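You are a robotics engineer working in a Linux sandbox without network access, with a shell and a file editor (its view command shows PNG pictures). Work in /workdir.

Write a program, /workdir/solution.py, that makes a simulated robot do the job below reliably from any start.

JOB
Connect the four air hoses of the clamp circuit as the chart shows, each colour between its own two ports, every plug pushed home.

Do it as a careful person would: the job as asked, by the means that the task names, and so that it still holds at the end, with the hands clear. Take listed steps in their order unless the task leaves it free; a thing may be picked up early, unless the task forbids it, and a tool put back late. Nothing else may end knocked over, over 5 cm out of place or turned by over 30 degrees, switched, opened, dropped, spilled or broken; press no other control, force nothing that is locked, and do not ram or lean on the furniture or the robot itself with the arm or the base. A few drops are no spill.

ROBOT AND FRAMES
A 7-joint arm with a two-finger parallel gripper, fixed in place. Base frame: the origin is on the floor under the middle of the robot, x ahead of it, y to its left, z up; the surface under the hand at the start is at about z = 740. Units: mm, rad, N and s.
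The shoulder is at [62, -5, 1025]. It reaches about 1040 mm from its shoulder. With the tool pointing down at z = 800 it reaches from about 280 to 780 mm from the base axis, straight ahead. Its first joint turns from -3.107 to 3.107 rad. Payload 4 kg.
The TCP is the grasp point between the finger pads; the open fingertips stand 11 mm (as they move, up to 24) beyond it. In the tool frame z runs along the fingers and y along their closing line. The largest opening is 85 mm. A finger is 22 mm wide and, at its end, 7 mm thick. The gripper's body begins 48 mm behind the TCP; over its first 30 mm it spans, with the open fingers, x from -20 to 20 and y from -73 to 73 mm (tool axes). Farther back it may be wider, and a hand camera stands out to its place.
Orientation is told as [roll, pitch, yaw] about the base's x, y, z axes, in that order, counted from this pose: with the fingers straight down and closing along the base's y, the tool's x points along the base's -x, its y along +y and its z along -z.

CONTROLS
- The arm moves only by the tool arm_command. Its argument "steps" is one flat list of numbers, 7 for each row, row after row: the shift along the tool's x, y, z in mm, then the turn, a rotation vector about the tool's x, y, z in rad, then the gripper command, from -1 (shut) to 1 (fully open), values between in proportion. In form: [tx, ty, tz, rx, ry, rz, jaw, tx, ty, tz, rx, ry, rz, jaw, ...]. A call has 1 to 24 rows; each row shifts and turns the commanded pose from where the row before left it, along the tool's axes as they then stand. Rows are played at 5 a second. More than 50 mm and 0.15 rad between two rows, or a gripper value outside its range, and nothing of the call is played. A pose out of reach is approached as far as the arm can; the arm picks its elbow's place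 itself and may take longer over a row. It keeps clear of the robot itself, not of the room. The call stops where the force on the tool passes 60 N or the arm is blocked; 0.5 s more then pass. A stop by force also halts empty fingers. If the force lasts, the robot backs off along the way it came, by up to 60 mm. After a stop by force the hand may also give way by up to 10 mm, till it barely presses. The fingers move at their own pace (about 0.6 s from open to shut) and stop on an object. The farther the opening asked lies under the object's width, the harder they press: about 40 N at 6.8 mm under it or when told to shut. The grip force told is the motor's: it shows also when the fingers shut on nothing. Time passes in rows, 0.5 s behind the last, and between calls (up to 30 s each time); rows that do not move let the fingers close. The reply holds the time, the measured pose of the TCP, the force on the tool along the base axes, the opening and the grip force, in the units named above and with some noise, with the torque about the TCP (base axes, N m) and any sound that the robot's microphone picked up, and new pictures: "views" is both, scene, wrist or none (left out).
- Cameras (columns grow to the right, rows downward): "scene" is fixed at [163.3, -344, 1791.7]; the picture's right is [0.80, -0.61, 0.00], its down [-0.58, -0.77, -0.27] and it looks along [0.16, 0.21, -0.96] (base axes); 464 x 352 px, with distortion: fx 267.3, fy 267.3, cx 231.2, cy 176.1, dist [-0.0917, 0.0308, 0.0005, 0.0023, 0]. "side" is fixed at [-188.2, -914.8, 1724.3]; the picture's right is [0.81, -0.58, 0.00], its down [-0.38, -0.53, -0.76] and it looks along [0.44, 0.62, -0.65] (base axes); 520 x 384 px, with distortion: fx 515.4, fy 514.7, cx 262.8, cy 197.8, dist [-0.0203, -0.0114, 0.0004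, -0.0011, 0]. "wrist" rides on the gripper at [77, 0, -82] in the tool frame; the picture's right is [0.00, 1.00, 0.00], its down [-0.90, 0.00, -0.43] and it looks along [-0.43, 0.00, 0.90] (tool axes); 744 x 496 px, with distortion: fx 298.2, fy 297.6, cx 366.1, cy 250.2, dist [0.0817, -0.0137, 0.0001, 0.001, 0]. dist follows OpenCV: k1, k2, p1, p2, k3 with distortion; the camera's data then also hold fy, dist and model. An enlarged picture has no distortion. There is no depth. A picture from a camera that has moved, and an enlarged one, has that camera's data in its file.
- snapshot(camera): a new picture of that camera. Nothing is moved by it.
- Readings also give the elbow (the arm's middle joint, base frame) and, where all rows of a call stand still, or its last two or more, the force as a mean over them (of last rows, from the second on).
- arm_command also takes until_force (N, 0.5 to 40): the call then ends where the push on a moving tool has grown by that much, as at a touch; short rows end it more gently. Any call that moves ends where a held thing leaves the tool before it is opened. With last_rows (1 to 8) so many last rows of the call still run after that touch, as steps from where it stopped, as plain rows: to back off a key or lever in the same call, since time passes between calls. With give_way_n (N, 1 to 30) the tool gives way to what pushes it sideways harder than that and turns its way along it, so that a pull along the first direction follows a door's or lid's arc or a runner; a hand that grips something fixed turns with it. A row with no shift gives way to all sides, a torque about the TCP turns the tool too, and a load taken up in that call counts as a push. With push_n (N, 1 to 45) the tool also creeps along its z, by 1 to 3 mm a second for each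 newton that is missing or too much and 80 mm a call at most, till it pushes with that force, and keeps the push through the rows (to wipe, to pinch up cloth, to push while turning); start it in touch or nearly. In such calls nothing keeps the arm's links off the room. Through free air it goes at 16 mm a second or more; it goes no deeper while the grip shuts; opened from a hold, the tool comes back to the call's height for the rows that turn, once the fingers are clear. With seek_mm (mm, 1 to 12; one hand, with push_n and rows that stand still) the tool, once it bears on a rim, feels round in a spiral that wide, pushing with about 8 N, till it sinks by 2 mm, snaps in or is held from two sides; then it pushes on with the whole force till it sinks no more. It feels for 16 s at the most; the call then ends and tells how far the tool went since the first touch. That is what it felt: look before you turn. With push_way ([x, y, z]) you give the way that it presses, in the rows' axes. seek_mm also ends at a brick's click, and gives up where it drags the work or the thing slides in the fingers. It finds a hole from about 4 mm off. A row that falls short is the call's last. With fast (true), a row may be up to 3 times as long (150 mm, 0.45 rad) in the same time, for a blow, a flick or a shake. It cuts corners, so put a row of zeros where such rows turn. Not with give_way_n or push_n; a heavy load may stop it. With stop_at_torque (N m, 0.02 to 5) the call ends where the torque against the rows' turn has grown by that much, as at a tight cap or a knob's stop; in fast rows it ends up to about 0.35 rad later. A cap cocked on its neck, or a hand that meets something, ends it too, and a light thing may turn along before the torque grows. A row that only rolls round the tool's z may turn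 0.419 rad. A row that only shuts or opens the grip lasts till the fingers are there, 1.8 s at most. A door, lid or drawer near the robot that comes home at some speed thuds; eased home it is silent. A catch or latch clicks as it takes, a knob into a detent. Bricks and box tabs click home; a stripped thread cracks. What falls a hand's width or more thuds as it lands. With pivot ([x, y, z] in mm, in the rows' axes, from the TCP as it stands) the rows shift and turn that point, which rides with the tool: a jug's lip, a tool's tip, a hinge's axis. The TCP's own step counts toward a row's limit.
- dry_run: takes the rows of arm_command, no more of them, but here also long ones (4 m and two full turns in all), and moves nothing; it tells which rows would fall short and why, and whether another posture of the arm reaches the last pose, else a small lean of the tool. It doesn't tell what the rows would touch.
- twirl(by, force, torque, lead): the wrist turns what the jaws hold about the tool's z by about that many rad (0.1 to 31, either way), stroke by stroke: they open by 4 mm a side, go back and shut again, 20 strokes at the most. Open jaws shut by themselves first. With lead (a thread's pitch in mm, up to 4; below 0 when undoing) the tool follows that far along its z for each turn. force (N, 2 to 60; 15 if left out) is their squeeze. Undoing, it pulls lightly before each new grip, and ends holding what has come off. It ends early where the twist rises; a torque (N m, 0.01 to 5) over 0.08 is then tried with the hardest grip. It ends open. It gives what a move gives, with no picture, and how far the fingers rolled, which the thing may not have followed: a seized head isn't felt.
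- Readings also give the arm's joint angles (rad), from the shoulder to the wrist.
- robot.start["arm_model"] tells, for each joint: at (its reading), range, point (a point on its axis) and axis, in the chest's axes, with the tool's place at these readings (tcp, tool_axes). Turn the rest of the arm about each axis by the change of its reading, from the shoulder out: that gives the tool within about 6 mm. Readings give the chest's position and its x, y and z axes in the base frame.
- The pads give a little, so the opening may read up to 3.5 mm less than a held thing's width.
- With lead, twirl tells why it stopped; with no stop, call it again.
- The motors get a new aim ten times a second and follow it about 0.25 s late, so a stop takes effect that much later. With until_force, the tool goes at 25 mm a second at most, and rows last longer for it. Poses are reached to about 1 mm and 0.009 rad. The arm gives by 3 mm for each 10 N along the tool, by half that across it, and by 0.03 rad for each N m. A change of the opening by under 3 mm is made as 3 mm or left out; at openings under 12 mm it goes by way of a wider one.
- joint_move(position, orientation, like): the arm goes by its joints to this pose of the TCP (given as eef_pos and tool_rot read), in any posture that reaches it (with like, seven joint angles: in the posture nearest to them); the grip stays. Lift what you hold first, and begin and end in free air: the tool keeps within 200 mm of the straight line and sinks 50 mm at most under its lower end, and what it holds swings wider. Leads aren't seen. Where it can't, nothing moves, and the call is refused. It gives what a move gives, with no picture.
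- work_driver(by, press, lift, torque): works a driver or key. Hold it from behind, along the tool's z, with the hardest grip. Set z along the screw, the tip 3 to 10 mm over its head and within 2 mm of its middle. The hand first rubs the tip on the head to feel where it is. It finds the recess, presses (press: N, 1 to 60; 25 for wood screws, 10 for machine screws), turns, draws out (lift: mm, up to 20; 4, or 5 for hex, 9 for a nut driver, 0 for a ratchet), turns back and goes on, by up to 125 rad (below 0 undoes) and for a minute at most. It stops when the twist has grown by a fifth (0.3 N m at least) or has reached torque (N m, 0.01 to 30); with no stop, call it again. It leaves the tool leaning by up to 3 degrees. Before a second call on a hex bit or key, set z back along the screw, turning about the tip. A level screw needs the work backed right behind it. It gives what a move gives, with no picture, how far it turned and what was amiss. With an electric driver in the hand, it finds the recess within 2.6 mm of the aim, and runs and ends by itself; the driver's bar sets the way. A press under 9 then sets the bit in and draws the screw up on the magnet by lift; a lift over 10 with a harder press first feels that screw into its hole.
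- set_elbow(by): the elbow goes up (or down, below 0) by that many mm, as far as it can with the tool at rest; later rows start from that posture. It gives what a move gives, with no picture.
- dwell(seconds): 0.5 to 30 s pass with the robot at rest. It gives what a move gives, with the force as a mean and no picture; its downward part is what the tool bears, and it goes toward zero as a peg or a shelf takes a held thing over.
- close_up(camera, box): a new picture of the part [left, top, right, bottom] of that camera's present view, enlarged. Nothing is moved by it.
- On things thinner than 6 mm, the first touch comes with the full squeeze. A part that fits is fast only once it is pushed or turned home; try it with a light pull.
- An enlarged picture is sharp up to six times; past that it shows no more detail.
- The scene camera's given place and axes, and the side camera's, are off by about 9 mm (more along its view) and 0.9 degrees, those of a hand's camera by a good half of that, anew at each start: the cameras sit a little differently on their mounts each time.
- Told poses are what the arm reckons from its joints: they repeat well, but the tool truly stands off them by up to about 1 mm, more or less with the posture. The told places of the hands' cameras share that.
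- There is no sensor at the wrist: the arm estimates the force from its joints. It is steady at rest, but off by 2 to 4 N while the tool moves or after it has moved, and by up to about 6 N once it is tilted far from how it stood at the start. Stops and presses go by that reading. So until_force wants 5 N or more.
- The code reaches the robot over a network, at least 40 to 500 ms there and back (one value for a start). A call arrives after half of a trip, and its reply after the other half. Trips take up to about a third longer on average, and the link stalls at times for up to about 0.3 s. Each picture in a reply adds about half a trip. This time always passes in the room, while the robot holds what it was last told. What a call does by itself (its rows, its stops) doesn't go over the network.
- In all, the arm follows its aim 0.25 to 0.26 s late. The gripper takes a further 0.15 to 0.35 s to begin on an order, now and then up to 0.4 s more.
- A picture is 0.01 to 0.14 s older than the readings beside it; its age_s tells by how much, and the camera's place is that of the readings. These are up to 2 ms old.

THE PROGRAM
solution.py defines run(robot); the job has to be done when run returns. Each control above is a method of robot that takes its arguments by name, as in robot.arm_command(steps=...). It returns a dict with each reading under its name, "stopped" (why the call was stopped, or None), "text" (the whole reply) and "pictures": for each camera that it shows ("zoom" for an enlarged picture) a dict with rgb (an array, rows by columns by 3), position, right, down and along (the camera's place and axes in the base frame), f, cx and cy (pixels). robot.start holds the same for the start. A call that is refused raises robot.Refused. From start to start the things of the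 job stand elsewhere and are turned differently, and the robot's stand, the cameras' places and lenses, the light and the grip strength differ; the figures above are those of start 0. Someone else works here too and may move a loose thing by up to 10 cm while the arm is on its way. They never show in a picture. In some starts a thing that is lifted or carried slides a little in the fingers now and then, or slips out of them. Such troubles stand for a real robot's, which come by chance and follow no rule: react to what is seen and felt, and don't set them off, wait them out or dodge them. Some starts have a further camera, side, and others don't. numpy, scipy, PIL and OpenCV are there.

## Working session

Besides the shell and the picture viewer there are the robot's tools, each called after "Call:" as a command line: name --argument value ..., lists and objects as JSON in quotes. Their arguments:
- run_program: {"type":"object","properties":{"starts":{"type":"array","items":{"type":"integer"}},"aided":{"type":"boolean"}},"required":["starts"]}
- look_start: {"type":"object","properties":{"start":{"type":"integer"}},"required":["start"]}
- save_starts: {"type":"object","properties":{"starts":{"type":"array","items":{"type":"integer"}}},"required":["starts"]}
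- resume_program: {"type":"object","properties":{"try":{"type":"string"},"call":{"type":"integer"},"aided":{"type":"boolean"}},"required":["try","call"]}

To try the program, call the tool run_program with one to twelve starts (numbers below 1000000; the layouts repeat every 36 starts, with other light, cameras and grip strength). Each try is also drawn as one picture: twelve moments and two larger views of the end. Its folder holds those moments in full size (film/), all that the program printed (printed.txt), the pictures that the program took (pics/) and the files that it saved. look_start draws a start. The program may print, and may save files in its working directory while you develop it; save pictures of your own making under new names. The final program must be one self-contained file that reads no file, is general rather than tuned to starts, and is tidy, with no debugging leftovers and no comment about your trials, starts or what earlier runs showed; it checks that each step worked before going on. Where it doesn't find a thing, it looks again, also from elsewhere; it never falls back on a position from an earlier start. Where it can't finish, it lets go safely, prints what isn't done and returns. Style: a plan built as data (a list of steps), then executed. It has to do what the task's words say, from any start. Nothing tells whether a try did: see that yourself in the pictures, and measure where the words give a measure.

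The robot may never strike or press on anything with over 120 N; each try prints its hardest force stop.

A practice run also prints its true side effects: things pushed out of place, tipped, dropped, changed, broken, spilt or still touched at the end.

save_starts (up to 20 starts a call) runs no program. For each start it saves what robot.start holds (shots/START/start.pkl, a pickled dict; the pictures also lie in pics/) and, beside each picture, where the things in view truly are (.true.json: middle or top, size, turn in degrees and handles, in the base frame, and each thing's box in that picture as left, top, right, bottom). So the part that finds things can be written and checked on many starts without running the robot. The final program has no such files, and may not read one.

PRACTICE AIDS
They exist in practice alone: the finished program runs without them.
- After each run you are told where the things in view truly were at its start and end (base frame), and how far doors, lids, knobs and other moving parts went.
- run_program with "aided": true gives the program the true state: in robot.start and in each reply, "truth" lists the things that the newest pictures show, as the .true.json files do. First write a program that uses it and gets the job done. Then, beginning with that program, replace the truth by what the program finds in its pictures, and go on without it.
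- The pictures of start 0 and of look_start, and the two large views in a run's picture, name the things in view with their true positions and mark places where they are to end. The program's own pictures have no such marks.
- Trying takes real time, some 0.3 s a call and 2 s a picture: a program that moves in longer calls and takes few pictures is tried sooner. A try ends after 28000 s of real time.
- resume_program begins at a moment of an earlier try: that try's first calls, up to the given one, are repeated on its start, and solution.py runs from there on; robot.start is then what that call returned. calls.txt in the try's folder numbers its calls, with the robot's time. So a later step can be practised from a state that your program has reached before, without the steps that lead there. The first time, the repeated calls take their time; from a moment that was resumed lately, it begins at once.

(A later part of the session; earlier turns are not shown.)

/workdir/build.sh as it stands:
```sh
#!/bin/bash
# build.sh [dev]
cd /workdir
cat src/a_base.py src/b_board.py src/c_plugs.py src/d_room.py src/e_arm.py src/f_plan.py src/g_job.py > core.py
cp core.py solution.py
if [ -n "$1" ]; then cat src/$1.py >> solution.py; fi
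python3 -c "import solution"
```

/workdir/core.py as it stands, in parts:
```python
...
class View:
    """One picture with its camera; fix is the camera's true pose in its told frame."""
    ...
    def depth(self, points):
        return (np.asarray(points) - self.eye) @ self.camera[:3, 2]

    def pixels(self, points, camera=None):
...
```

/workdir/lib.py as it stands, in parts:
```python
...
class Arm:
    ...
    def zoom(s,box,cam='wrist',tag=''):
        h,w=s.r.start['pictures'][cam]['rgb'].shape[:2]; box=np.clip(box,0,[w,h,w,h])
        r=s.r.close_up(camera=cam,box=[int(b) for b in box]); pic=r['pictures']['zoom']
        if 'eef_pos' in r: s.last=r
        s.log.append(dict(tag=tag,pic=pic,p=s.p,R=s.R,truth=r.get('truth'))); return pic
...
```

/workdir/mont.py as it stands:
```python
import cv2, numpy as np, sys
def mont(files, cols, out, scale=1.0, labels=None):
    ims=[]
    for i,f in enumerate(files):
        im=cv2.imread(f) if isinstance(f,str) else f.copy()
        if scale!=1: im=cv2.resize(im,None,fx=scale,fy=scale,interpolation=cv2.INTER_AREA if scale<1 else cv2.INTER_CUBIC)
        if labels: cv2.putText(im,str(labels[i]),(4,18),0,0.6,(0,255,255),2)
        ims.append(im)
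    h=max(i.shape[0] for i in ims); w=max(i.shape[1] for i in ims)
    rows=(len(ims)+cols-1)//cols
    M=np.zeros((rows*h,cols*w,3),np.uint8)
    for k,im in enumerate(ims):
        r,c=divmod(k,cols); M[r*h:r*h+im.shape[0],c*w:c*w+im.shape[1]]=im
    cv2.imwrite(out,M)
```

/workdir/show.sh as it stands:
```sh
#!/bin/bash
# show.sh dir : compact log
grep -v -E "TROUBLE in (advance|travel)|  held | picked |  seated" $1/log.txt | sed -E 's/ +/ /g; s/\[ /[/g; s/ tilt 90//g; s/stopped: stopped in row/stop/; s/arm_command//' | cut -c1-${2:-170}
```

```bash
cd /workdir; cat src/f_plan.py
```

```text
# ------------------------------------------------------------------ planning
HOVER, HIGH = 32.0, 110.0                 # the last look before a grasp; the way down to it
LEAN_COSTS = {35: 0.0, 45: 0.1, 55: 0.6, 70: 0.2, 90: 0.0, 110: 0.2}   # degrees between fingers and plug
SEATING_LEANS = (35, 45, 55)
AZIMUTHS = np.radians(np.arange(-180, 180, 15))
HANG, HANG_OUT = 250.0, 55.0              # how far a free plug hangs under its upright mate, and away from the hand
TOUCHDOWN = 205.0                         # how far from its mate's port that plug is set down
# How that plug may come to lie: distance from the port, bearing and heading off the planned ones.
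LANDINGS = [(175, 0, 0), (150, 0, 0.3), (150, 0, -0.3), (170, 0.1, 0.65), (170, -0.1, -0.65)]
SPOTS = [*itertools.product((-105, 185), range(-420, 330, 45)),        # free bench round the board
         *itertools.product((-50, 5, 60, 115), (-420, -375, -330, 235, 280, 325))]
OVER_PORT = 45.0                          # a carried plug arrives this far over its home
LEG = 5                                   # poses for each leg of a way

# The tool's way from the grasp on; the port it ends at, if any; where a loose plug will then lie.
Move = collections.namedtuple("Move", "way grasp port spot")
# A route for a plug: stations(plug, azimuth of the hand); where its mate will lie, if that is loose; the
# bearing of the mate from the port; and how far that bearing turns on the way, if the mate is home.
Route = collections.namedtuple("Route", "cost port stations spot outward sweep")


def held_plug(lean, bite):
    """A plug in the tool frame whose axis passes this far inside the pads' leading corner."""
    sin, cos = np.sin(np.radians(lean)), np.cos(np.radians(lean))
    axis, inward = np.array([sin, 0, cos]), np.array([cos, 0, -sin])
    on_axis = np.array([-np.copysign(PAD_HALF, cos), 0, fingertip(HOLD_OPENING)]) + bite * inward
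    on_pads = bite * abs(cos) / -sin, min(bite * sin / abs(cos), (2 * PAD_HALF - bite * abs(cos)) / sin)
    return Plug(on_axis + (np.sign(cos) * np.mean(on_pads) + 2 * (lean in SEATING_LEANS)) * axis, axis)


def pose_holding(held, plug, side):
    """The tool pose that puts the held plug here, with the camera to this side of it."""
    inward = across(held.axis, np.array([held.axis[2], 0, -held.axis[0]]))
    side = across(plug.axis, side)
    axes = (np.stack([plug.axis, side, np.cross(plug.axis, side)], axis=1)
            @ np.stack([held.axis, inward, np.cross(held.axis, inward)]))
    return pose(axes, plug.middle - axes @ held.middle)


class Grasp:
    """A way to take a plug, or its hose stub mm behind it; side is where the camera is."""

    def __init__(self, plug, lean, bite, side, stub=0.0):
        self.plug, self.side, self.stub, self.held = plug, side, stub, held_plug(lean, bite)
        self.tool = pose_holding(self.held, plug, side)
        self.cost = 0.05 * (10 - bite) + LEAN_COSTS[lean] + 0.5 * abs(self.tool[2, 1]) + stub / 100
        self.q = self.q_high = None


def sides_of(plug):
    """Directions square to the plug from which a hand can come down on it."""
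    top, rolls = across(plug.axis), AZIMUTHS[:, None]
    sides = np.cos(rolls) * top + np.sin(rolls) * np.cross(plug.axis, top)
    return sides[np.abs(np.cross(sides, plug.axis)[:, 2]) < 0.6]


def raised(poses, height):
    poses = np.array(poses)
    poses[..., 2, 3] += height
    return poses


def backed(tools, distance):
    """Tool poses drawn back upwards in the plane between the fingers."""
    tools = np.array(tools)
    closing = tools[..., :3, 1]
    tools[..., :3, 3] += distance * unit(UP - closing * closing[..., 2:])
    return tools


def azimuth_of(tool, held):
    """To which side of the plug the hand is once the plug is stood upright the shortest way."""
    stand = Rotation.align_vectors([-UP], [tool[:3, :3] @ held.axis])[0].as_matrix()
    return bearing(-stand @ tool[:3, 2])


def both_ways(angle):
    """The turns, of up to 4 rad, that come to this angle."""
    short = wrap(angle)
    return [way for way in (short, short - np.copysign(2 * np.pi, short)) if abs(way) < 4]


def winding(route, azimuth, swing):
    """How far the hose ends up wound round a hand that starts at this azimuth; at 0 it falls away from it."""
    if route.sweep is None:
        return wrap(route.outward - azimuth - swing - np.pi)
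    return wrap(route.outward - route.sweep - azimuth - np.pi) + route.sweep - swing


def carry_way(grasp, route, azimuth, swing):
    """Tool poses that take the held plug through the route's stations.

    A station is a place for the plug, how far it is upright by then and how far it is swung."""
    stand = Rotation.align_vectors([-UP], [grasp.plug.axis])[0].as_rotvec()
    stations = [(grasp.plug.middle, 0, 0), (grasp.plug.middle + 45 * UP, 0, 0), *route.stations(grasp.plug, azimuth)]
    table = np.array([[*place, upright, swung] for place, upright, swung in stations])
    table = np.concatenate([np.linspace(a, b, LEG + 1)[1:] for a, b in zip(table, table[1:])])
    way = np.tile(np.eye(4), (len(table), 1, 1))
    way[:, :3, :3] = turn(table[:, 4:] * swing * UP) @ turn(table[:, 3:4] * stand) @ grasp.tool[:3, :3]
    way[:, :3, 3] = table[:, :3] - way[:, :3, :3] @ grasp.held.middle
    return way


class Planner:
    """Grasps and ways for one hose. It shuns what it has tried since the last plug went home."""

    def __init__(self, room, joints, colour, ports):
        self.room, self.joints, self.colour, self.ports = room, joints, colour, ports
        self.forget()

    def forget(self):
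        self.rounds = 0                   # plans asked for
        self.taken = []                   # grasps
        self.laid = []                    # spots
        self.seatings = []                # ports and the hand's azimuth there

    @property
    def free_ports(self):
        return [port for port in self.ports if port not in self.room.seated]

    @property
    def anchor(self):
        """Where the hose leaves its seated plug, or None."""
        return next((self.room.home(port).at(FERRULE_END) for port in self.ports if port in self.room.seated), None)

    def next_move(self, plugs):
        """Seats one of the loose plugs; else lays one where it is easier to take; else drags the hose there."""
        self.rounds += 1
        fresh = [plug for plug in plugs if sum(plug.off(g.plug)[0] < 10 for g in self.taken) < 2]
        move = (self.seating(self.plug_grasps(fresh, plugs, SEATING_LEANS))
                or self.shifting(self.plug_grasps(fresh, plugs, LEAN_COSTS))
                or self.shifting(self.hose_grasps(plugs)))
        if move is None:
            raise Trouble("it lies where it cannot be taken")
        self.taken.append(move.grasp)
        if move.port:
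            self.seatings.append((move.port, bearing(-move.way[-1, :3, 2])))
        else:
            self.laid.append(move.spot)
        return move

    # ---- grasps
    def workable(self, grasps, cloud):
        """Those of the grasps that are free and in reach, one for each posture, cheapest first."""
        room, joints = self.room, self.joints
        grasps = [g for g in grasps if g.tool[2, 2] < -0.45]
        for g in grasps:
            g.cost += sum(far < 10 and turned < 0.35 for far, turned in (gap(g.tool, old.tool) for old in self.taken))
        tools = np.array([g.tool for g in grasps]).reshape(-1, 4, 4)
        for back, opening in ((0, GRIP_OPENING), (0, HOLD_OPENING), (14, GRIP_OPENING), (HOVER, GRIP_OPENING),
                              (65, GRIP_OPENING)):
            if not grasps:
                return []
            fingers, rest = room.clearance(backed(tools, back), opening)
            pinched, brushed = brushing(cloud, backed(tools, back), opening)
            costs = (0.06 * (5 - fingers).clip(0) + 0.03 * (12 - rest).clip(0)
                     + 0.25 * pinched.clip(0, 4) + 0.02 * brushed.clip(0, 15))
            for g, cost in zip(grasps, costs):
                g.cost += cost
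            free = (fingers > 0.5) & (rest > 4)
            grasps, tools = list(itertools.compress(grasps, free)), tools[free]
        found = []
        ways = raised(np.repeat(backed(tools, HOVER)[:, None], 4, axis=1), np.linspace(0, HIGH, 4))
        for swivel in SWIVELS if grasps else []:
            low, margin = joints.solve(tools, swivel)
            trail, on_the_way = joints.follow(low, ways)
            margin = np.minimum(margin, on_the_way)
            free = (margin > 0.08) & (room.arm_clearance(joints.forward(low)[1]) > 8)
            for i in np.nonzero(free)[0]:
                g = copy.copy(grasps[i])
                g.q, g.q_high = low[i], trail[i, -1]
                g.cost += 0.3 * abs(swivel) + 3 * max(0, 0.3 - margin[i])
                found.append(g)
        return sorted(found, key=lambda g: g.cost)

    def acceptable(self, grasps, others):
        """The workable grasps, with these plugs in the way too; the more rounds, the less choosy."""
        loose, self.room.loose = self.room.loose, self.room.loose + others
        grasps = self.workable(grasps, self.room.cloud())
        self.room.loose = loose
        return [g for g in grasps if g.cost < 1.5 + 0.5 * self.rounds + g.stub / 100]

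    def plug_grasps(self, wanted, plugs, leans):
        grasps = []
        for plug in wanted:
            grasps += self.acceptable([Grasp(plug, *how) for how in itertools.product(leans, (7, 10), sides_of(plug))],
                                      [mate for mate in plugs if mate is not plug])
        return sorted(grasps, key=lambda g: g.cost)

    def hose_grasps(self, plugs):
        """Grasps on the hose near a loose plug, or near where it runs out of sight."""
        cloud, anchor, grasps = self.room.hoses[self.colour], self.anchor, []
        if not len(cloud):
            return []
        farthest = cloud[np.linalg.norm(cloud - (cloud.mean(axis=0) if anchor is None else anchor), axis=1).argmax()]
        ends = [plug.at(FERRULE_END) for plug in plugs] or [farthest]
        for middle, direction in stretches(cloud):
            to_end = min((end - middle for end in ends), key=np.linalg.norm)
            hold = self.room.settled(Plug(middle, direction * np.copysign(1, direction @ to_end)), HOSE_RADIUS)
            stub = np.linalg.norm(to_end) - FERRULE_END + (0 if plugs else 30)
            if 40 < stub < (170 if anchor is None else 130):
                grasps += [Grasp(hold, *how, stub) for how in itertools.product((70, 90, 110), (2, 7), sides_of(hold))]
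        return self.acceptable(grasps, plugs)

    def ease(self, plugs):
        """For each of these lying plugs, the cost of the best plain leaning grasp (3 if there is none)."""
        costs = {id(plug): 3.0 for plug in plugs}
        grasps = [Grasp(plug, lean, 7, UP) for plug in plugs for lean in (35, 45)]
        for g in self.workable(grasps, self.room.cloud(but=self.colour)):
            costs[id(g.plug)] = min(costs[id(g.plug)], g.cost)
        return np.array(list(costs.values()))

    def clutter(self, a, b):
        """A cost for the other hoses round the line from a to b."""
        return 0.03 * min(30, np.sum(rod_distance(self.room.cloud(but=self.colour), a, b) < 40))

    def first_workable(self, options):
        """Of (cost, function for the way, move) the cheapest that the arm can follow without touching anything."""
        room, joints = self.room, self.joints
        options = sorted(options, key=lambda option: option[0])
        for start in range(0, min(len(options), 2000), 100):
            costs, makers, moves = zip(*options[start:start + 100])
            ways = np.array([make() for make in makers])
            trails, margins = joints.follow(np.array([move.grasp.q for move in moves]), ways)
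            for i in np.argsort(costs + 3 * (0.3 - margins).clip(0)):
                if margins[i] > 0.08 and room.arm_clearance(joints.forward(trails[i])[1]).min() > 8:
                    fingers, rest = room.clearance(ways[i, 2:-3], HOLD_OPENING)
                    if fingers.min() > 1 and rest.min() > 5:
                        return moves[i]._replace(way=ways[i])
        return None

    # ---- to a port
    def seat_costs(self, held, port):
        """What it costs to push the held plug home with the hand at each azimuth (inf: no room)."""
        room, cloud = self.room, self.room.cloud(but=self.colour)
        tools = np.array([pose_holding(held, room.home(port), heading(a)) for a in AZIMUTHS])
        cost = np.zeros(len(tools))
        for height, back, opening in ((-2, 0, HOLD_OPENING), (0, 0, GRIP_OPENING), (0, 25, GRIP_OPENING),
                                      (25, 0, HOLD_OPENING)):
            poses = raised(tools, height)
            poses[:, :3, 3] -= back * poses[:, :3, 2]
            fingers, rest = room.clearance(poses, opening)
            pinched, brushed = brushing(cloud, poses, opening)
            cost += 0.06 * (12 - rest).clip(0) + 0.15 * pinched.clip(0, 6) + 0.03 * brushed.clip(0, 20)
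            cost[(fingers < -4) | (rest < 5)] = np.inf
        over = room.home(port).at(-10)
        in_sight = np.concatenate([cloud, *[room.home(other).at(np.linspace(-25, 0, 6)) for other in room.seated]])
        cost += [0.1 * min(7, np.sum(rod_distance(in_sight, over, over + 125 * heading(a)) < 25)) for a in AZIMUTHS]
        for old_port, azimuth in self.seatings:
            cost += (old_port == port) & (np.abs(wrap(AZIMUTHS - azimuth)) < 0.5)
        return cost

    def arrival(self, port, height):
        home = self.room.home(port).middle
        return [(home + height * UP, 1, 1), (home + OVER_PORT * UP, 1, 1), (home, 1, 1)]

    def tethered_stations(self, port, halfway, plug, _):
        """For a plug whose mate is home: up, across and down."""
        bench = self.room.bench
        return [(np.r_[plug.middle[:2], max(bench + 130, plug.middle[2] + 55)], 0.3, 0),
                (np.r_[halfway[:2], bench + 190], 0.8, 0.5), *self.arrival(port, 110)]

    def tethered_routes(self, plug):
        """For a plug whose mate is home: routes that pass the mate on either side."""
        port, = self.free_ports
        first, last = self.anchor - plug.middle, self.anchor - self.room.ports[port]
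        routes = []
        for sweep in both_ways(bearing(last) - bearing(first)):
            radius = max(70, np.cos(sweep / 2) * np.linalg.norm([first[:2], last[:2]], axis=1).mean())
            halfway = self.anchor - radius * heading(bearing(first) + sweep / 2)
            stations = functools.partial(self.tethered_stations, port, halfway)
            routes.append(Route(0.3 * max(0, abs(sweep) - np.pi), port, stations, None, bearing(last), sweep))
        return routes

    def laying_stations(self, port, tip, early, swung, plug, azimuth):
        """Up till the mate hangs free (early: how far along by then), across, down with it at tip, and to the port."""
        start, foot = (np.r_[place[:2], self.room.bench] for place in (plug.middle, self.room.ports[port]))
        down = tip + HANG_OUT * heading(azimuth)
        return [(start + 0.3 * early * (down - start) + 200 * UP, 0.4, 0.2 * swung),
                (start + early * (down - start) + (HANG + 150) * UP, 0.8, swung), (down + (HANG + 150) * UP, 1, 0.9),
                (down + HANG * UP, 1, 1), ((down + foot) / 2 + 190 * UP, 1, 1), *self.arrival(port, 75)]

    def laying_routes(self):
        """For a free hose: routes on which its other plug comes to lie on the bench, easy to take."""
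        room, ranked = self.room, []
        for port in self.ports:
            foot = np.r_[room.ports[port][:2], room.bench]
            angles = [a for a in np.radians(np.arange(0, 360, 10)) if room.is_open(foot + TOUCHDOWN * heading(a), 32)
                      and room.distance(foot + np.outer((165, TOUCHDOWN), heading(a)), False).min() > 30]
            mates = [Plug(foot + far * heading(a + aside) + SLEEVE_RADIUS * UP, heading(a + turned))
                     for a in angles for far, aside, turned in LANDINGS]
            room.seated[port] = self.colour
            costs = self.ease(mates).reshape(-1, len(LANDINGS)).mean(axis=1)
            del room.seated[port]
            for a, cost, spot in zip(angles, costs, mates[::len(LANDINGS)]):
                ranked.append((cost + self.clutter(spot.at(-110), spot.at(30)), port, a, spot, foot))
        routes = []
        for cost, port, angle, spot, foot in sorted(ranked, key=lambda entry: entry[0]):
            if all(route.port != port or abs(wrap(route.outward - angle)) > 0.6 for route in routes):
                for extra, early, swung in ((0, 0, 0), (0.1, 0, 0.6), (0.3, 0.5, 0.6)):
                    stations = functools.partial(self.laying_stations, port, foot + TOUCHDOWN * heading(angle), early, swung)
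                    routes.append(Route(cost + extra, port, stations, spot, angle, None))
        return routes

    def finishing(self, port, height):
        """A grasp on the plug that stands in this port, so far above its home."""
        self.rounds += 1
        room, cloud = self.room, self.room.cloud()
        plug = Plug(room.home(port).at(-np.clip(height, 3, 7)), -UP)
        del room.seated[port]
        grasps = self.workable([Grasp(plug, lean, 7, heading(a)) for lean in SEATING_LEANS for a in AZIMUTHS],
                               cloud[rod_distance(cloud, plug.at(-25), plug.at(20)) > 13])
        room.seated[port] = self.colour
        if not grasps:
            raise Trouble(f"its plug in {port} cannot be taken")
        self.taken.append(grasps[0])
        return grasps[0]

    def seating(self, grasps):
        """The cheapest move that takes a plug to a free port."""
        if not grasps:
            return None
        routes = self.laying_routes() if self.anchor is None else self.tethered_routes(grasps[0].plug)
        options, known = [], {}
        for grasp, route in itertools.product(grasps[:14], routes):
            key = (route.port, *grasp.held.middle)
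            if key not in known:
                known[key] = self.seat_costs(grasp.held, route.port)
            start = azimuth_of(grasp.tool, grasp.held)
            for azimuth, cost in zip(AZIMUTHS, known[key] + grasp.cost + route.cost):
                for swing in both_ways(azimuth - start):
                    wound = abs(winding(route, start, swing))
                    if np.isfinite(cost) and wound < 3.3:
                        options.append((cost + 0.15 * abs(swing) + 0.5 * max(0, wound - 1.2),
                                        functools.partial(carry_way, grasp, route, azimuth, swing),
                                        Move(None, grasp, route.port, route.spot)))
        return self.first_workable(options)

    # ---- to a better place on the bench
    def shift_way(self, grasp, spot):
        """Tool poses that lay a plug on the spot: stem first if it is held itself, else trailing its hose."""
        level = Rotation.align_vectors([unit(grasp.plug.axis * [1, 1, 0])], [grasp.plug.axis])[0].as_matrix()
        axes = turn(wrap(bearing(spot.axis) - bearing(grasp.plug.axis)) * UP) @ level @ grasp.tool[:3, :3]
        laid, top = pose(axes, spot.at(-grasp.stub) - axes @ grasp.held.middle), 125 + 0.8 * grasp.stub
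        way = [grasp.tool, backed(grasp.tool, 45), raised(grasp.tool, max(55, top - grasp.plug.middle[2] + spot.middle[2]))]
        if grasp.stub:
            ahead = shifted(laid, (grasp.stub + 25) * spot.axis)
            way += [raised(ahead, top), raised(ahead, grasp.stub + 20), raised(laid, 20), raised(laid, 8)]
        else:
            way += [shifted(laid, top * UP - 50 * spot.axis), raised(laid, 30), raised(laid, 1.5)]
        way = np.concatenate([between(A, B, np.arange(1, LEG + 1) / LEG) for A, B in zip(way, way[1:])])
        if grasp.stub and self.anchor is not None:
            out = way[:, :3, 3] + way[:, :3, :3] @ grasp.held.middle - self.anchor
            tether = max(HOSE_LENGTH - 20 - 1.2 * grasp.stub, np.linalg.norm(grasp.plug.middle - self.anchor))
            way[:, :3, 3] -= unit(out) * (np.linalg.norm(out, axis=1, keepdims=True) - tether).clip(0)
        return way

    def shifting(self, grasps):
        """The cheapest move that lays a plug where it is easy to take."""
        if not grasps:
            return None
        room, anchor = self.room, self.anchor
        spots = [Plug([x, y, SLEEVE_RADIUS], heading(a)).moved(room.board) for x, y in SPOTS for a in AZIMUTHS[::2]]
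        if anchor is None:
            spots = [spot for spot in spots if spot.off(grasps[0].plug)[0] < 300]
        else:
            spots = [spot for spot in spots
                     if np.linalg.norm(out := spot.at(FERRULE_END) - anchor) < 190 and unit(out) @ spot.axis > -0.2]
        spots = [spot for spot in spots if room.distance(spot.middle[None], False)[0] >= room.REACH]
        costs, options = self.ease(spots), []
        for spot, cost in zip(spots, costs):
            beside = [c for other, c in zip(spots, costs) if other.off(spot)[0] < 1 and other.off(spot)[1] < 0.6]
            cost += np.mean(beside) + self.clutter(spot.at(-90), spot.at(30))
            cost += sum(far < 50 and turned < 0.8 for far, turned in map(spot.off, [grasps[0].plug, *self.laid]))
            for g in grasps[:8]:
                far, turned = g.plug.off(spot)
                options.append((g.cost + cost + far / 300 + 0.25 * turned, functools.partial(self.shift_way, g, spot),
                                Move(None, g, None, spot)))
        return self.first_workable(options)
```

```bash
cd /workdir; ./show.sh runs/020_start4 190 | grep -v "^ height" | head -130
```

```text
#18 45s True board [379.4 -380. 740.5] -45.0 fix [6.9 3.1 2.1] {'red': array([-90., 218.]), 'yellow': array([-56., -350.]), 'green': array([132., 244.]), 'blue': array([120., -380.])}
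#28 69s locate yellow ['[-95.6 -338.1 7.5] h73 t0 err [-1. 0.4 1. ]', '[-15.7 -362.2 7.5] h74 t0 err [-1.6 0.8 1. ]'] others 1
 plan OUT az 105 from [-95.6 -338.1 7.5] h73 t0 lean 45 cost 0.6 spot [-15.3 -339.1 7.5] h-95 t0
#52 134s press False depth 0.1 peak 14
#61 144s press False depth 0.8 peak 14
#76 160s press True depth 12.2 peak 30
#87 183s locate yellow ['[9.2 -322.4 7.5] h-120 t0 err [-1.7 0.2 0. ] tilt 86'] others 1
 plan PUSH az -120 from [9.2 -322.4 7.5] h-120 t0 lean 55 cost 0.8 spot None
 #91 TROUBLE in pick the plug is not seen where it was
#101 216s locate yellow ['[11.3 -323.9 7.5] h-114 t0 err [-1.1 0.6 -1. ] tilt 84'] others 1
 plan PUSH az -120 from [11.3 -323.9 7.5] h-114 t0 lean 55 cost 1.8 spot None
#121 259s press False depth -0.0 peak 14
#135 275s press True depth 12.6 peak 16
 #140  {} stop 9: the arm was blocked; the commanded pose is now the m [] [302.4, -537.1, 891.7] F [9.0, 5.4, -2.9] w 24.4
 #141 joint_move {} stopped: the arm was blocked; the commanded pose is now the measured one [] [283.0, -527.8, 855.7] F [16.6, 4.0, -6.4] w 24.0
 #141 TROUBLE in inspect the arm did not get where it was sent
 #143  {} stop 7: the arm was blocked; the commanded pose is now the m [] [298.1, -517.7, 888.8] F [7.8, 1.6, -6.7] w 24.0
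 #144  {} stop 7: the arm was blocked; the commanded pose is now the m [] [281.4, -518.7, 853.4] F [17.6, 2.1, -6.2] w 24.0
 #145 joint_move {} stopped: the arm was blocked; the commanded pose is now the measured one [] [282.2, -521.5, 856.3] F [14.5, 4.1, -6.8] w 24.0
 #145 TROUBLE in inspect the arm did not get where it was sent
 #147  {} stop 7: the arm was blocked; the commanded pose is now the m [] [296.2, -511.7, 889.6] F [9.8, 0.5, -5.6] w 24.0
 #148  {} stop 6: the arm was blocked; the commanded pose is now the m [] [280.7, -516.2, 858.4] F [17.0, 5.0, -5.8] w 24.4
 #149 joint_move {} stopped: the arm was blocked; the commanded pose is now the measured one [] [280.4, -519.0, 856.0] F [13.7, 5.6, -6.5] w 24.0
 #149 TROUBLE in inspect the arm did not get where it was sent
 #151  {} stop 7: the arm was blocked; the commanded pose is now the m [] [294.8, -509.0, 890.4] F [9.1, 1.4, -5.7] w 24.0
 #152  {} stop 6: the arm was blocked; the commanded pose is now the m [] [280.3, -514.4, 858.2] F [14.3, 3.4, -5.4] w 24.4
 #153 joint_move {} stopped: the arm was blocked; the commanded pose is now the measured one [] [281.1, -518.4, 860.9] F [11.2, 7.2, -7.2] w 24.0
 #153 TROUBLE in inspect the arm did not get where it was sent
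 #155  {} stop 7: the arm was blocked; the commanded pose is now the m [] [294.0, -508.5, 890.7] F [9.0, 0.2, -7.3] w 24.4
 #156  {} stop 5: the arm was blocked; the commanded pose is now the m [] [281.7, -515.6, 863.6] F [10.4, 3.7, -6.9] w 24.0
 #157 joint_move {} stopped: the arm was blocked; the commanded pose is now the measured one [] [280.0, -517.4, 856.4] F [14.5, 7.9, -5.3] w 24.0
 #157 TROUBLE in inspect the arm did not get where it was sent
 #159  {} stop 7: the arm was blocked; the commanded pose is now the m [] [293.5, -508.1, 889.7] F [8.4, 0.7, -7.1] w 24.0
 #160  {} stop 5: the arm was blocked; the commanded pose is now the m [] [279.9, -514.5, 859.9] F [15.1, 3.7, -5.6] w 24.0
 #161 joint_move {} stopped: the arm was blocked; the commanded pose is now the measured one [] [280.7, -517.5, 859.9] F [10.4, 6.1, -7.0] w 24.0
 #161 TROUBLE in inspect the arm did not get where it was sent
 #163  {} stop 7: the arm was blocked; the commanded pose is now the m [] [293.4, -507.2, 890.7] F [8.6, 0.8, -6.6] w 24.0
 #164  {} stop 5: the arm was blocked; the commanded pose is now the m [] [280.4, -514.4, 862.1] F [10.9, 2.7, -6.1] w 24.0
 #165 joint_move {} stopped: the arm was blocked; the commanded pose is now the measured one [] [279.9, -517.0, 860.0] F [12.5, 8.7, -6.8] w 24.0
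 #165 TROUBLE in inspect the arm did not get where it was sent
 #167  {} stop 7: the arm was blocked; the commanded pose is now the m [] [293.3, -507.9, 891.0] F [9.5, 1.7, -5.7] w 24.4
 #168  {} stop 6: the arm was blocked; the commanded pose is now the m [] [281.6, -514.6, 865.0] F [10.9, 2.8, -5.6] w 24.0
 #169 joint_move {} stopped: the arm was blocked; the commanded pose is now the measured one [] [280.4, -517.8, 862.0] F [11.4, 7.5, -6.6] w 23.6
 #169 TROUBLE in inspect the arm did not get where it was sent
 #171  {} stop 7: the arm was blocked; the commanded pose is now the m [] [293.1, -507.8, 890.8] F [8.7, 1.1, -5.4] w 24.4
 #172  {} stop 6: the arm was blocked; the commanded pose is now the m [] [280.5, -513.9, 861.0] F [13.3, 5.4, -4.3] w 24.0
 #173 joint_move {} stopped: the arm was blocked; the commanded pose is now the measured one [] [279.7, -517.3, 860.5] F [13.6, 7.1, -7.1] w 24.0
 #173 TROUBLE in inspect the arm did not get where it was sent
 #175  {} stop 7: the arm was blocked; the commanded pose is now the m [] [292.7, -507.9, 890.4] F [9.6, 1.8, -6.5] w 24.4
 #176  {} stop 5: the arm was blocked; the commanded pose is now the m [] [278.8, -514.3, 858.8] F [15.6, 4.9, -5.6] w 24.0
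 #177 joint_move {} stopped: the arm was blocked; the commanded pose is now the measured one [] [281.1, -518.1, 862.0] F [11.1, 6.0, -6.9] w 24.0
 #177 TROUBLE in inspect the arm did not get where it was sent
 #179  {} stop 7: the arm was blocked; the commanded pose is now the m [] [293.0, -507.5, 890.8] F [7.8, 0.0, -5.1] w 24.4
 #180  {} stop 5: the arm was blocked; the commanded pose is now the m [] [279.1, -514.6, 860.5] F [16.0, 5.0, -7.4] w 24.0
 #181 joint_move {} stopped: the arm was blocked; the commanded pose is now the measured one [] [279.7, -517.2, 859.2] F [12.2, 7.1, -6.6] w 24.0
 #181 TROUBLE in inspect the arm did not get where it was sent
 #183  {} stop 7: the arm was blocked; the commanded pose is now the m [] [292.9, -506.9, 890.6] F [7.1, 1.4, -6.2] w 24.4
 #184  {} stop 5: the arm was blocked; the commanded pose is now the m [] [282.4, -513.5, 867.5] F [9.7, 2.7, -5.5] w 24.0
 #185 joint_move {} stopped: the arm was blocked; the commanded pose is now the measured one [] [279.4, -516.9, 859.1] F [12.0, 7.8, -6.7] w 24.0
 #185 TROUBLE in inspect the arm did not get where it was sent
 #187  {} stop 7: the arm was blocked; the commanded pose is now the m [] [292.8, -507.5, 890.6] F [8.8, 1.6, -5.8] w 24.4
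 #188  {} stop 5: the arm was blocked; the commanded pose is now the m [] [280.1, -513.7, 861.0] F [14.5, 4.5, -3.3] w 24.0
 #189 joint_move {} stopped: the arm was blocked; the commanded pose is now the measured one [] [280.3, -517.3, 861.5] F [10.3, 9.7, -4.4] w 23.6
 #189 TROUBLE in inspect the arm did not get where it was sent
 #191  {} stop 7: the arm was blocked; the commanded pose is now the m [] [292.7, -507.3, 891.2] F [8.1, 1.1, -5.5] w 24.4
 #192  {} stop 6: the arm was blocked; the commanded pose is now the m [] [278.4, -513.2, 858.2] F [15.5, 4.5, -5.0] w 24.0
 #193 joint_move {} stopped: the arm was blocked; the commanded pose is now the measured one [] [280.2, -517.8, 861.2] F [9.7, 7.3, -6.1] w 24.0
 #193 TROUBLE in inspect the arm did not get where it was sent
 #195  {} stop 7: the arm was blocked; the commanded pose is now the m [] [292.2, -507.0, 890.4] F [7.9, -0.5, -6.2] w 24.4
 #196  {} stop 6: the arm was blocked; the commanded pose is now the m [] [278.6, -513.9, 860.3] F [14.9, 4.8, -5.0] w 24.0
 #197 joint_move {} stopped: the arm was blocked; the commanded pose is now the measured one [] [281.4, -517.3, 864.3] F [9.5, 8.2, -5.4] w 24.0
 #197 TROUBLE in inspect the arm did not get where it was sent
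 #199  {} stop 7: the arm was blocked; the commanded pose is now the m [] [292.7, -507.2, 890.7] F [7.1, 1.2, -5.6] w 24.4
 #200  {} stop 5: the arm was blocked; the commanded pose is now the m [] [279.2, -513.9, 860.4] F [14.5, 4.7, -4.9] w 24.4
 #201 joint_move {} stopped: the arm was blocked; the commanded pose is now the measured one [] [281.1, -517.8, 863.9] F [9.6, 5.8, -6.5] w 24.0
 #201 TROUBLE in inspect the arm did not get where it was sent
 #203  {} stop 7: the arm was blocked; the commanded pose is now the m [] [291.9, -506.6, 890.2] F [9.6, 1.4, -4.9] w 24.4
 #204  {} stop 6: the arm was blocked; the commanded pose is now the m [] [278.7, -513.6, 859.6] F [15.5, 6.1, -5.5] w 24.0
 #205 joint_move {} stopped: the arm was blocked; the commanded pose is now the measured one [] [280.4, -517.9, 861.8] F [10.6, 6.6, -7.9] w 24.0
 #205 TROUBLE in inspect the arm did not get where it was sent
 #207  {} stop 7: the arm was blocked; the commanded pose is now the m [] [292.4, -506.8, 890.7] F [7.3, 1.3, -6.9] w 24.4
 #208  {} stop 7: the force on the tool passed its limit at 66 N (the [] [288.2, -535.9, 845.1] F [6.8, 10.4, 0.0] w 23.6
 #209 joint_move {} stopped: the force on the tool passed its limit at 67 N (the readings are from [] [283.9, -538.1, 839.9] F [10.8, 9.9, -0.5] w 19.9
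 #209 TROUBLE in locate the arm did not get where it was sent
 #211  {} stop 8: the arm was blocked; the commanded pose is now the m [] [294.6, -523.7, 872.4] F [4.8, 1.7, -7.8] w 24.4
 #212  {} stop 9: the arm was blocked; the commanded pose is now the m [] [328.8, -473.3, 884.0] F [4.8, -5.7, -11.4] w 24.8
 #213 joint_move {} stopped: the arm was blocked; the commanded pose is now the measured one [] [335.4, -462.8, 879.3] F [4.4, -11.5, -16.7] w 24.8
 #213 TROUBLE in locate the arm did not get where it was sent
 #215  {} stop 5: the arm was blocked; the commanded pose is now the m [] [330.4, -466.5, 879.3] F [3.2, -10.4, -10.7] w 25.2
 #216  {} stop 6: the arm was blocked; the commanded pose is now the m [] [337.6, -460.0, 878.1] F [4.1, -8.4, -14.2] w 25.2
 #217 joint_move {} stopped: the arm was blocked; the commanded pose is now the measured one [] [337.3, -457.5, 873.0] F [3.9, -9.9, -9.8] w 25.6
 #217 TROUBLE in locate the arm did not get where it was sent
 #219  {} stop 6: the arm was blocked; the commanded pose is now the m [] [332.5, -461.2, 876.4] F [3.4, -10.1, -11.4] w 25.2
 #220  {} stop 6: the arm was blocked; the commanded pose is now the m [] [338.7, -456.5, 875.9] F [3.6, -9.8, -12.8] w 25.2
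 #221 joint_move {} stopped: the arm was blocked; the commanded pose is now the measured one [] [336.5, -455.7, 875.3] F [4.5, -12.2, -19.1] w 24.8
 #221 TROUBLE in locate the arm did not get where it was sent
 #223  {} stop 6: the arm was blocked; the commanded pose is now the m [] [333.9, -459.2, 876.3] F [4.9, -12.5, -16.2] w 24.8
 #224  {} stop 6: the arm was blocked; the commanded pose is now the m [] [335.5, -457.5, 872.6] F [4.5, -10.9, -10.7] w 25.6
 #225 joint_move {} stopped: the arm was blocked; the commanded pose is now the measured one [] [336.1, -456.3, 874.3] F [4.0, -9.9, -15.1] w 25.2
 #225 TROUBLE in locate the arm did not get where it was sent
 #227  {} stop 6: the arm was blocked; the commanded pose is now the m [] [331.4, -460.3, 875.8] F [2.3, -10.0, -11.0] w 25.2
 #228  {} stop 6: the arm was blocked; the commanded pose is now the m [] [337.1, -456.0, 876.2] F [4.7, -12.3, -16.7] w 24.8
 #229 joint_move {} stopped: the arm was blocked; the commanded pose is now the measured one [] [334.4, -455.8, 869.8] F [2.8, -10.0, -13.5] w 24.8
 #229 TROUBLE in locate the arm did not get where it was sent
 #231  {} stop 6: the arm was blocked; the commanded pose is now the m [] [331.5, -459.0, 874.0] F [4.8, -11.3, -12.7] w 25.2
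 #232  {} stop 6: the arm was blocked; the commanded pose is now the m [] [335.9, -456.1, 875.6] F [4.7, -11.9, -16.4] w 24.8
 #233 joint_move {} stopped: the arm was blocked; the commanded pose is now the measured one [] [333.8, -456.7, 871.6] F [4.7, -8.8, -12.1] w 24.8
 #233 TROUBLE in locate the arm did not get where it was sent
 #235  {} stopped: ['heard: pop'] [330.1, -453.0, 935.2] F [1.1, -2.4, -5.1] w 24.8
 #236  {} stopped: ['heard: thud'] [308.8, -366.2, 1069.1] F [0.8, 0.5, -1.3] w 24.8
#244 461s locate blue ['[85.2 -362.5 7.5] h66 t0 err [-0.5 1. 1. ]', '[160.5 -399.4 7.5] h65 t0 err [-1.3 0.6 1. ]'] others 0
 plan SHIFT from [85.2 -362.5 7.5] h66 t0 lean 110 cost 0.6 spot [5. -330. 7.5] h30 t0
#265 519s locate blue ['[4.2 -329.3 7.5] h25 t0 err [-1.2 0.7 1. ]', '[30.7 -414.6 7.5] h17 t0 err [-0.8 0.5 1. ]'] others 0
 plan AIR az -180 from [4.2 -329.3 7.5] h25 t0 lean 45 cost 0.5 spot [57.3 288.8 7.5] h75 t0
#290 610s press False depth 0.2 peak 14
#298 618s press False depth 0.4 peak 11
#315 637s press True depth 13.0 peak 28
#327 663s locate blue ['[49.9 290.7 7.5] h111 t0 err [-2.1 -1.4 1. ]'] others 2
 plan P az 135 from [49.9 290.7 7.5] h111 t0 lean 45 cost 0.4 spot None
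#348 712s press False depth -0.1 peak 15
#358 722s press False depth -0.1 peak 16
#370 735s press True depth 12.8 peak 20
#383 763s inspect blue True [[13.0, 121.0, 69.0], [0.0, 0.0, 69.0]]
#389 777s locate green ['[133.7 244.1 7.5] h-88 t0 err [-1.6 -0.1 1. ]', '[217.1 246.5 7.9] h-84 t-18 err [-1.7 0.6 1. ]'] others 0
 plan SHIFT from [133.7 244.1 7.5] h-88 t0 lean 90 cost 0.2 spot [115. 235. 7.5] h-30 t0
#412 841s locate green ['[113.2 232.9 7.5] h-31 t0 err [-0.6 -0.8 1. ]', '[181.6 256.9 7.5] h-39 t0 err [-1.4 -0.4 1. ]'] others 0
 plan PULL az -165 from [113.2 232.9 7.5] h-31 t0 lean 35 cost 0.2 spot [10.2 -353.3 7.5] h-115 t0
#441 934s press True depth 12.9 peak 20
#453 958s locate green ['[33.3 -325.8 10. ] h-143 t-26 err [-0.9 0.3 1.9] tilt 84'] others 0
 plan B az -135 from [33.3 -325.8 10. ] h-143 t-26 lean 45 cost 0.2 spot None
```

```bash
cd /workdir; grep -E "^#(135|136|137|138|139|140) " runs/020_start4/texts.txt | cut -c1-330; cat src/x1.py; python3 -c "
import pickle
for s in (3,4,5,7,10): print(s, list(pickle.load(open(f'shots/{s}/start.pkl','rb'))['pictures']))"; for s in 5 10 11 8 9; do echo == $s; ./show.sh runs/020_start$s 190 | grep -v "^ height" | grep -E "stop|TROUBLE|press False|pop|thud"; done
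```

```text
#135 arm_command {} 3 time_s: 274.6 | eef_pos: [352.6, -513.7, 821.0] | tool_rot: [-0.005, -0.853, 0.264] | contact_force: [3.0, -2.1, -1.0] | moment: [-0.13, -0.36, -0.05] | grip_width: 14.8 | gripper_force: 35.6 | joint angles: [-1.787, 1.131, -0.668, 1.337, -0.319, 0.913, -1.239] | elbow: [-28.0, -368.8, 1207.0] | joints allo
#136 arm_command {} 1 time_s: 276.2 | eef_pos: [352.3, -513.7, 821.2] | tool_rot: [-0.005, -0.853, 0.264] | contact_force: [0.8, 1.4, -2.4] | mean force: [0.74, 1.31, -2.37] | moment: [-0.07, -0.1, -0.01] | grip_width: 24.8 | gripper_force: 0.0 | joint angles: [-1.787, 1.133, -0.668, 1.337, -0.319, 0.913, -1.239] | elbow: [-28.0
#137 arm_command {} 5 time_s: 277.8 | eef_pos: [318.9, -520.7, 849.8] | tool_rot: [0.005, -0.848, 0.256] | contact_force: [1.3, 2.0, -2.1] | moment: [-0.19, -0.02, -0.1] | grip_width: 24.8 | gripper_force: 0.1 | joint angles: [-1.833, 1.082, -0.656, 1.311, -0.319, 1.014, -1.246] | elbow: [-41.9, -356.1, 1226.1] | joints allow a 
#138 arm_command {} 1 time_s: 278.7 | eef_pos: [319.0, -520.6, 849.5] | tool_rot: [0.007, -0.848, 0.255] | contact_force: [1.2, 2.0, -2.0] | mean force: [1.12, 1.94, -2.02] | moment: [-0.19, -0.01, -0.12] | grip_width: 24.8 | gripper_force: 0.0 | joint angles: [-1.833, 1.084, -0.656, 1.311, -0.319, 1.014, -1.246] | elbow: [-42.1
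#139 arm_command {} 7 time_s: 280.7 | eef_pos: [321.5, -519.5, 909.7] | tool_rot: [-0.025, -0.869, 0.274] | contact_force: [10.6, -3.4, -38.9] | moment: [-1.13, -1.18, -0.02] | grip_width: 23.2 | gripper_force: 0.2 | joint angles: [-1.857, 0.993, -0.695, 1.311, -0.344, 1.07, -1.29] | elbow: [-45.1, -333.8, 1258.0] | joints allow
#140 arm_command {} 14 time_s: 283.0 | eef_pos: [302.4, -537.1, 891.7] | tool_rot: [-0.52, -0.728, 1.26] | contact_force: [9.0, 5.4, -2.9] | moment: [-0.26, 0.4, 0.01] | grip_width: 24.4 | gripper_force: 0.0 | joint angles: [-1.761, 1.21, -0.77, 0.871, -0.108, 1.496, -0.745] | elbow: [-21.2, -384.0, 1178.2] | joints allow a turn
exec(open('/workdir/src/dev.py').read())
def run(robot):
    job=resumed(robot,'runs/011_start1',23,1); arm,room=job.arm,job.room
    held=held_plug(35,7); side=-arm.tool[:3,2]; d=unit(side*[1,1,0]); l=np.cross(UP,d); port=room.ports['OUT']
    arm.move(raised(pose_holding(held,room.home('OUT'),side),19),stride=12)
    held,view=job.look_at_held('yellow',held_plug(35,7))
    def tip():
        t=carried(arm.tool,held.at(26))-port; return np.array([t@d,t@l,t[2]]).round(1)
    arm.move(pose_holding(held,Plug(port+29*UP,-UP),side)); f0=arm.force
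    def show(tag):
        F=arm.force-f0; log(tag,tip(),'F',np.array([F@d,F@l,F[2]]),'w',arm.reading['grip_width'],arm.heard('snap'),arm.reading['stopped'],'tilt',np.degrees(arm.tool[:2,:3]@held.axis))
    for k in range(20):
        load=arm.force-f0
        if load[2]>54: break
        step=min(4 if load[2]<25 else 2,(55-load[2])/1.7)
        arm.play([arm.row(np.r_[0.25*load[:2],-step]/2)]*2+[np.zeros(6)]); show(k)
        if arm.heard('snap'): break
    log(arm.reading['text'])
    for k in range(2):
        load=arm.force-f0; arm.play([arm.row(load*[.25,.25,.55]/2)]*2+[np.zeros(6)]); show('relieve')
    arm.grip(26); show('open')
    v=arm.look_closely(port+15*UP,45); log(true_plugs(job,'yellow'))
3 ['scene', 'wrist', 'side']
4 ['scene', 'wrist', 'side']
5 ['scene', 'wrist', 'side']
7 ['scene', 'wrist', 'side']
10 ['scene', 'wrist', 'side']
== 5
#311 853s press False depth 17.1 peak 49
#328 878s press False depth 16.2 peak 45
 #344  {} stop 3: the force on the tool passed its limit at 60 N (the [] [510.2, 7.5, 818.9] F [3.2, -2.2, 3.7] w 15.0
#344 901s press False depth 15.9 peak 48
#360 924s press False depth 15.5 peak 48
#392 985s press False depth 12.8 peak 52
#408 1009s press False depth 10.3 peak 50
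#424 1032s press False depth 11.0 peak 50
#564 1415s press False depth 15.3 peak 52
#581 1439s press False depth 11.7 peak 53
#597 1464s press False depth 11.0 peak 53
#612 1486s press False depth 10.7 peak 52
== 10
 #97  {} stop 7: the arm was blocked; the commanded pose is now the m [] [537.1, -80.5, 892.7] F [2.0, 5.3, -12.0] w 25.2
 #98  {} stop 11: the arm was blocked; the commanded pose is now the [] [509.2, -119.8, 872.5] F [2.0, 8.5, -10.1] w 24.8
 #99 joint_move {} stopped: the force on the tool passed its limit at 65 N (the readings are from [] [495.4, -120.7, 872.7] F [7.1, 12.3, -8.2] w 24.8
 #99 TROUBLE in inspect the arm did not get where it was sent
 #102  {} stop 4: the arm was blocked; the commanded pose is now the m [] [490.2, -128.2, 877.8] F [0.7, -0.2, -4.2] w 25.6
 #188  {'until_force': 8} stop 3: the force on the tool changed by as much as was aske [] [370.6, 282.6, 779.3] F [0.7, 0.5, 0.4] w 2.4
== 11
 #68 TROUBLE in pick the plug is not seen where it was
#313 721s press False depth 0.7 peak 15
#321 729s press False depth 0.8 peak 14
#329 738s press False depth -0.1 peak 17
#352 764s press False depth 15.6 peak 47
#372 786s press False depth 13.4 peak 49
#391 809s press False depth 13.4 peak 49
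#410 832s press False depth 13.2 peak 49
 #490  {} stopped: ['heard: thud'] [377.6, -64.5, 938.7] F [0.2, 2.4, 0.9] w 25.2
 #498 TROUBLE in pick the plug is not seen where it was
== 8
 #95 TROUBLE in pick the plug is not seen where it was
== 9
#332 944s press False depth 13.0 peak 50
```

```bash
cd /workdir; cat > src/peek.py <<'EOF'
exec(open('/workdir/src/dev.py').read())
def peek(robot, tag, radius=200):
    r = robot.dwell(seconds=0.5); p = np.array(r['eef_pos']) + [0, 0, 0]
    ims = []
    for cam in ('side', 'scene'):
        v = View(robot.snapshot(camera=cam)['pictures'][cam])
        c = v.pixels(p); h = radius * v.f[0] / v.depth(p)
        box = [int(x) for x in (c[0] - h * 1.2, c[1] - h, c[0] + h * 1.2, c[1] + h)]
        box = [max(0, box[0]), max(0, box[1]), min(v.size[0], box[2]), min(v.size[1], box[3])]
        robot.close_up(camera=cam, box=[int(b) for b in box])
    robot.snapshot(camera='wrist')
def run(robot):
    peek(robot, 'a')
EOF
./build.sh peek; head -12 runs/020_start4/calls.txt
```

```text
1 6.0 s joint_move
2 6.1 s snapshot
3 8.6 s arm_command
4 8.7 s snapshot
5 11.9 s arm_command
6 14.7 s arm_command
7 14.8 s snapshot
8 22.5 s joint_move
9 22.6 s snapshot
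10 26.4 s arm_command
11 30.0 s arm_command
12 33.6 s arm_command
```

Call:
resume_program --try "020_start4" --call 139 --aided true

```text
start 4: the program ran to its end; ended at 283 s after 6 calls; force stops 0; side effects: ah yellow hose is still touched; picture: runs/021_start4/film.png
truly, at the start (base frame, mm): blue air hose middle [107.0, -769.0, 743.0]; blue hose plug middle [185.0, -697.0, 747.0], turned 25.0 degrees; blue hose plug middle [213.0, -776.0, 747.0], turned 16.0 degrees; red air hose middle [537.0, -91.0, 743.0]; red hose plug middle [439.0, -133.0, 747.0], turned 54.0 degrees; red hose plug middle [500.0, -191.0, 747.0], turned 47.0 degrees; yellow air hose middle [9.0, -635.0, 743.0]; yellow hose plug middle [75.0, -551.0, 747.0], turned 29.0 degrees; yellow hose plug middle [115.0, -625.0, 747.0], turned 17.0 degrees; green air hose middle [745.0, -261.0, 743.0]; green hose plug middle [647.0, -303.0, 747.0], turned 37.0 degrees; green hose plug middle [708.0, -361.0, 747.0], turned 66.0 degrees
truly, at the end (base frame, mm): blue air hose middle [107.0, -769.0, 743.0]; blue hose plug middle [185.0, -697.0, 747.0], turned 25.0 degrees; blue hose plug middle [213.0, -776.0, 747.0], turned 16.0 degrees; red air hose middle [537.0, -91.0, 743.0]; red hose plug middle [439.0, -133.0, 747.0], turned 54.0 degrees; red hose plug middle [500.0, -191.0, 747.0], turned 47.0 degrees; yellow air hose middle [294.0, -493.0, 908.0]; yellow hose plug middle [263.0, -496.0, 810.0], turned -120.0 degrees; yellow hose plug middle [368.0, -510.0, 810.0], turned -76.0 degrees; green air hose middle [745.0, -261.0, 743.0]; green hose plug middle [647.0, -303.0, 747.0], turned 37.0 degrees; green hose plug middle [708.0, -361.0, 747.0],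 turned 66.0 degrees
```

```bash
cd /workdir; ls runs/021_start4 runs/021_start4/pics; python3 -c "
from mont import mont; import glob
f=sorted(glob.glob('runs/021_start4/pics/*zoom.png'))+sorted(glob.glob('runs/021_start4/pics/*wrist.png'))[-1:]
print(f); mont(f,2,'v/a.png')"
```

```text
runs/021_start4:
calls.txt
film
film.png
log.txt
pics
printed.txt
solution.py
texts.txt

runs/021_start4/pics:
172_side.json
172_side.png
173_zoom.json
173_zoom.png
174_scene.json
174_scene.png
175_zoom.json
175_zoom.png
176_wrist.json
176_wrist.png
['runs/021_start4/pics/173_zoom.png', 'runs/021_start4/pics/175_zoom.png', 'runs/021_start4/pics/176_wrist.png']
```

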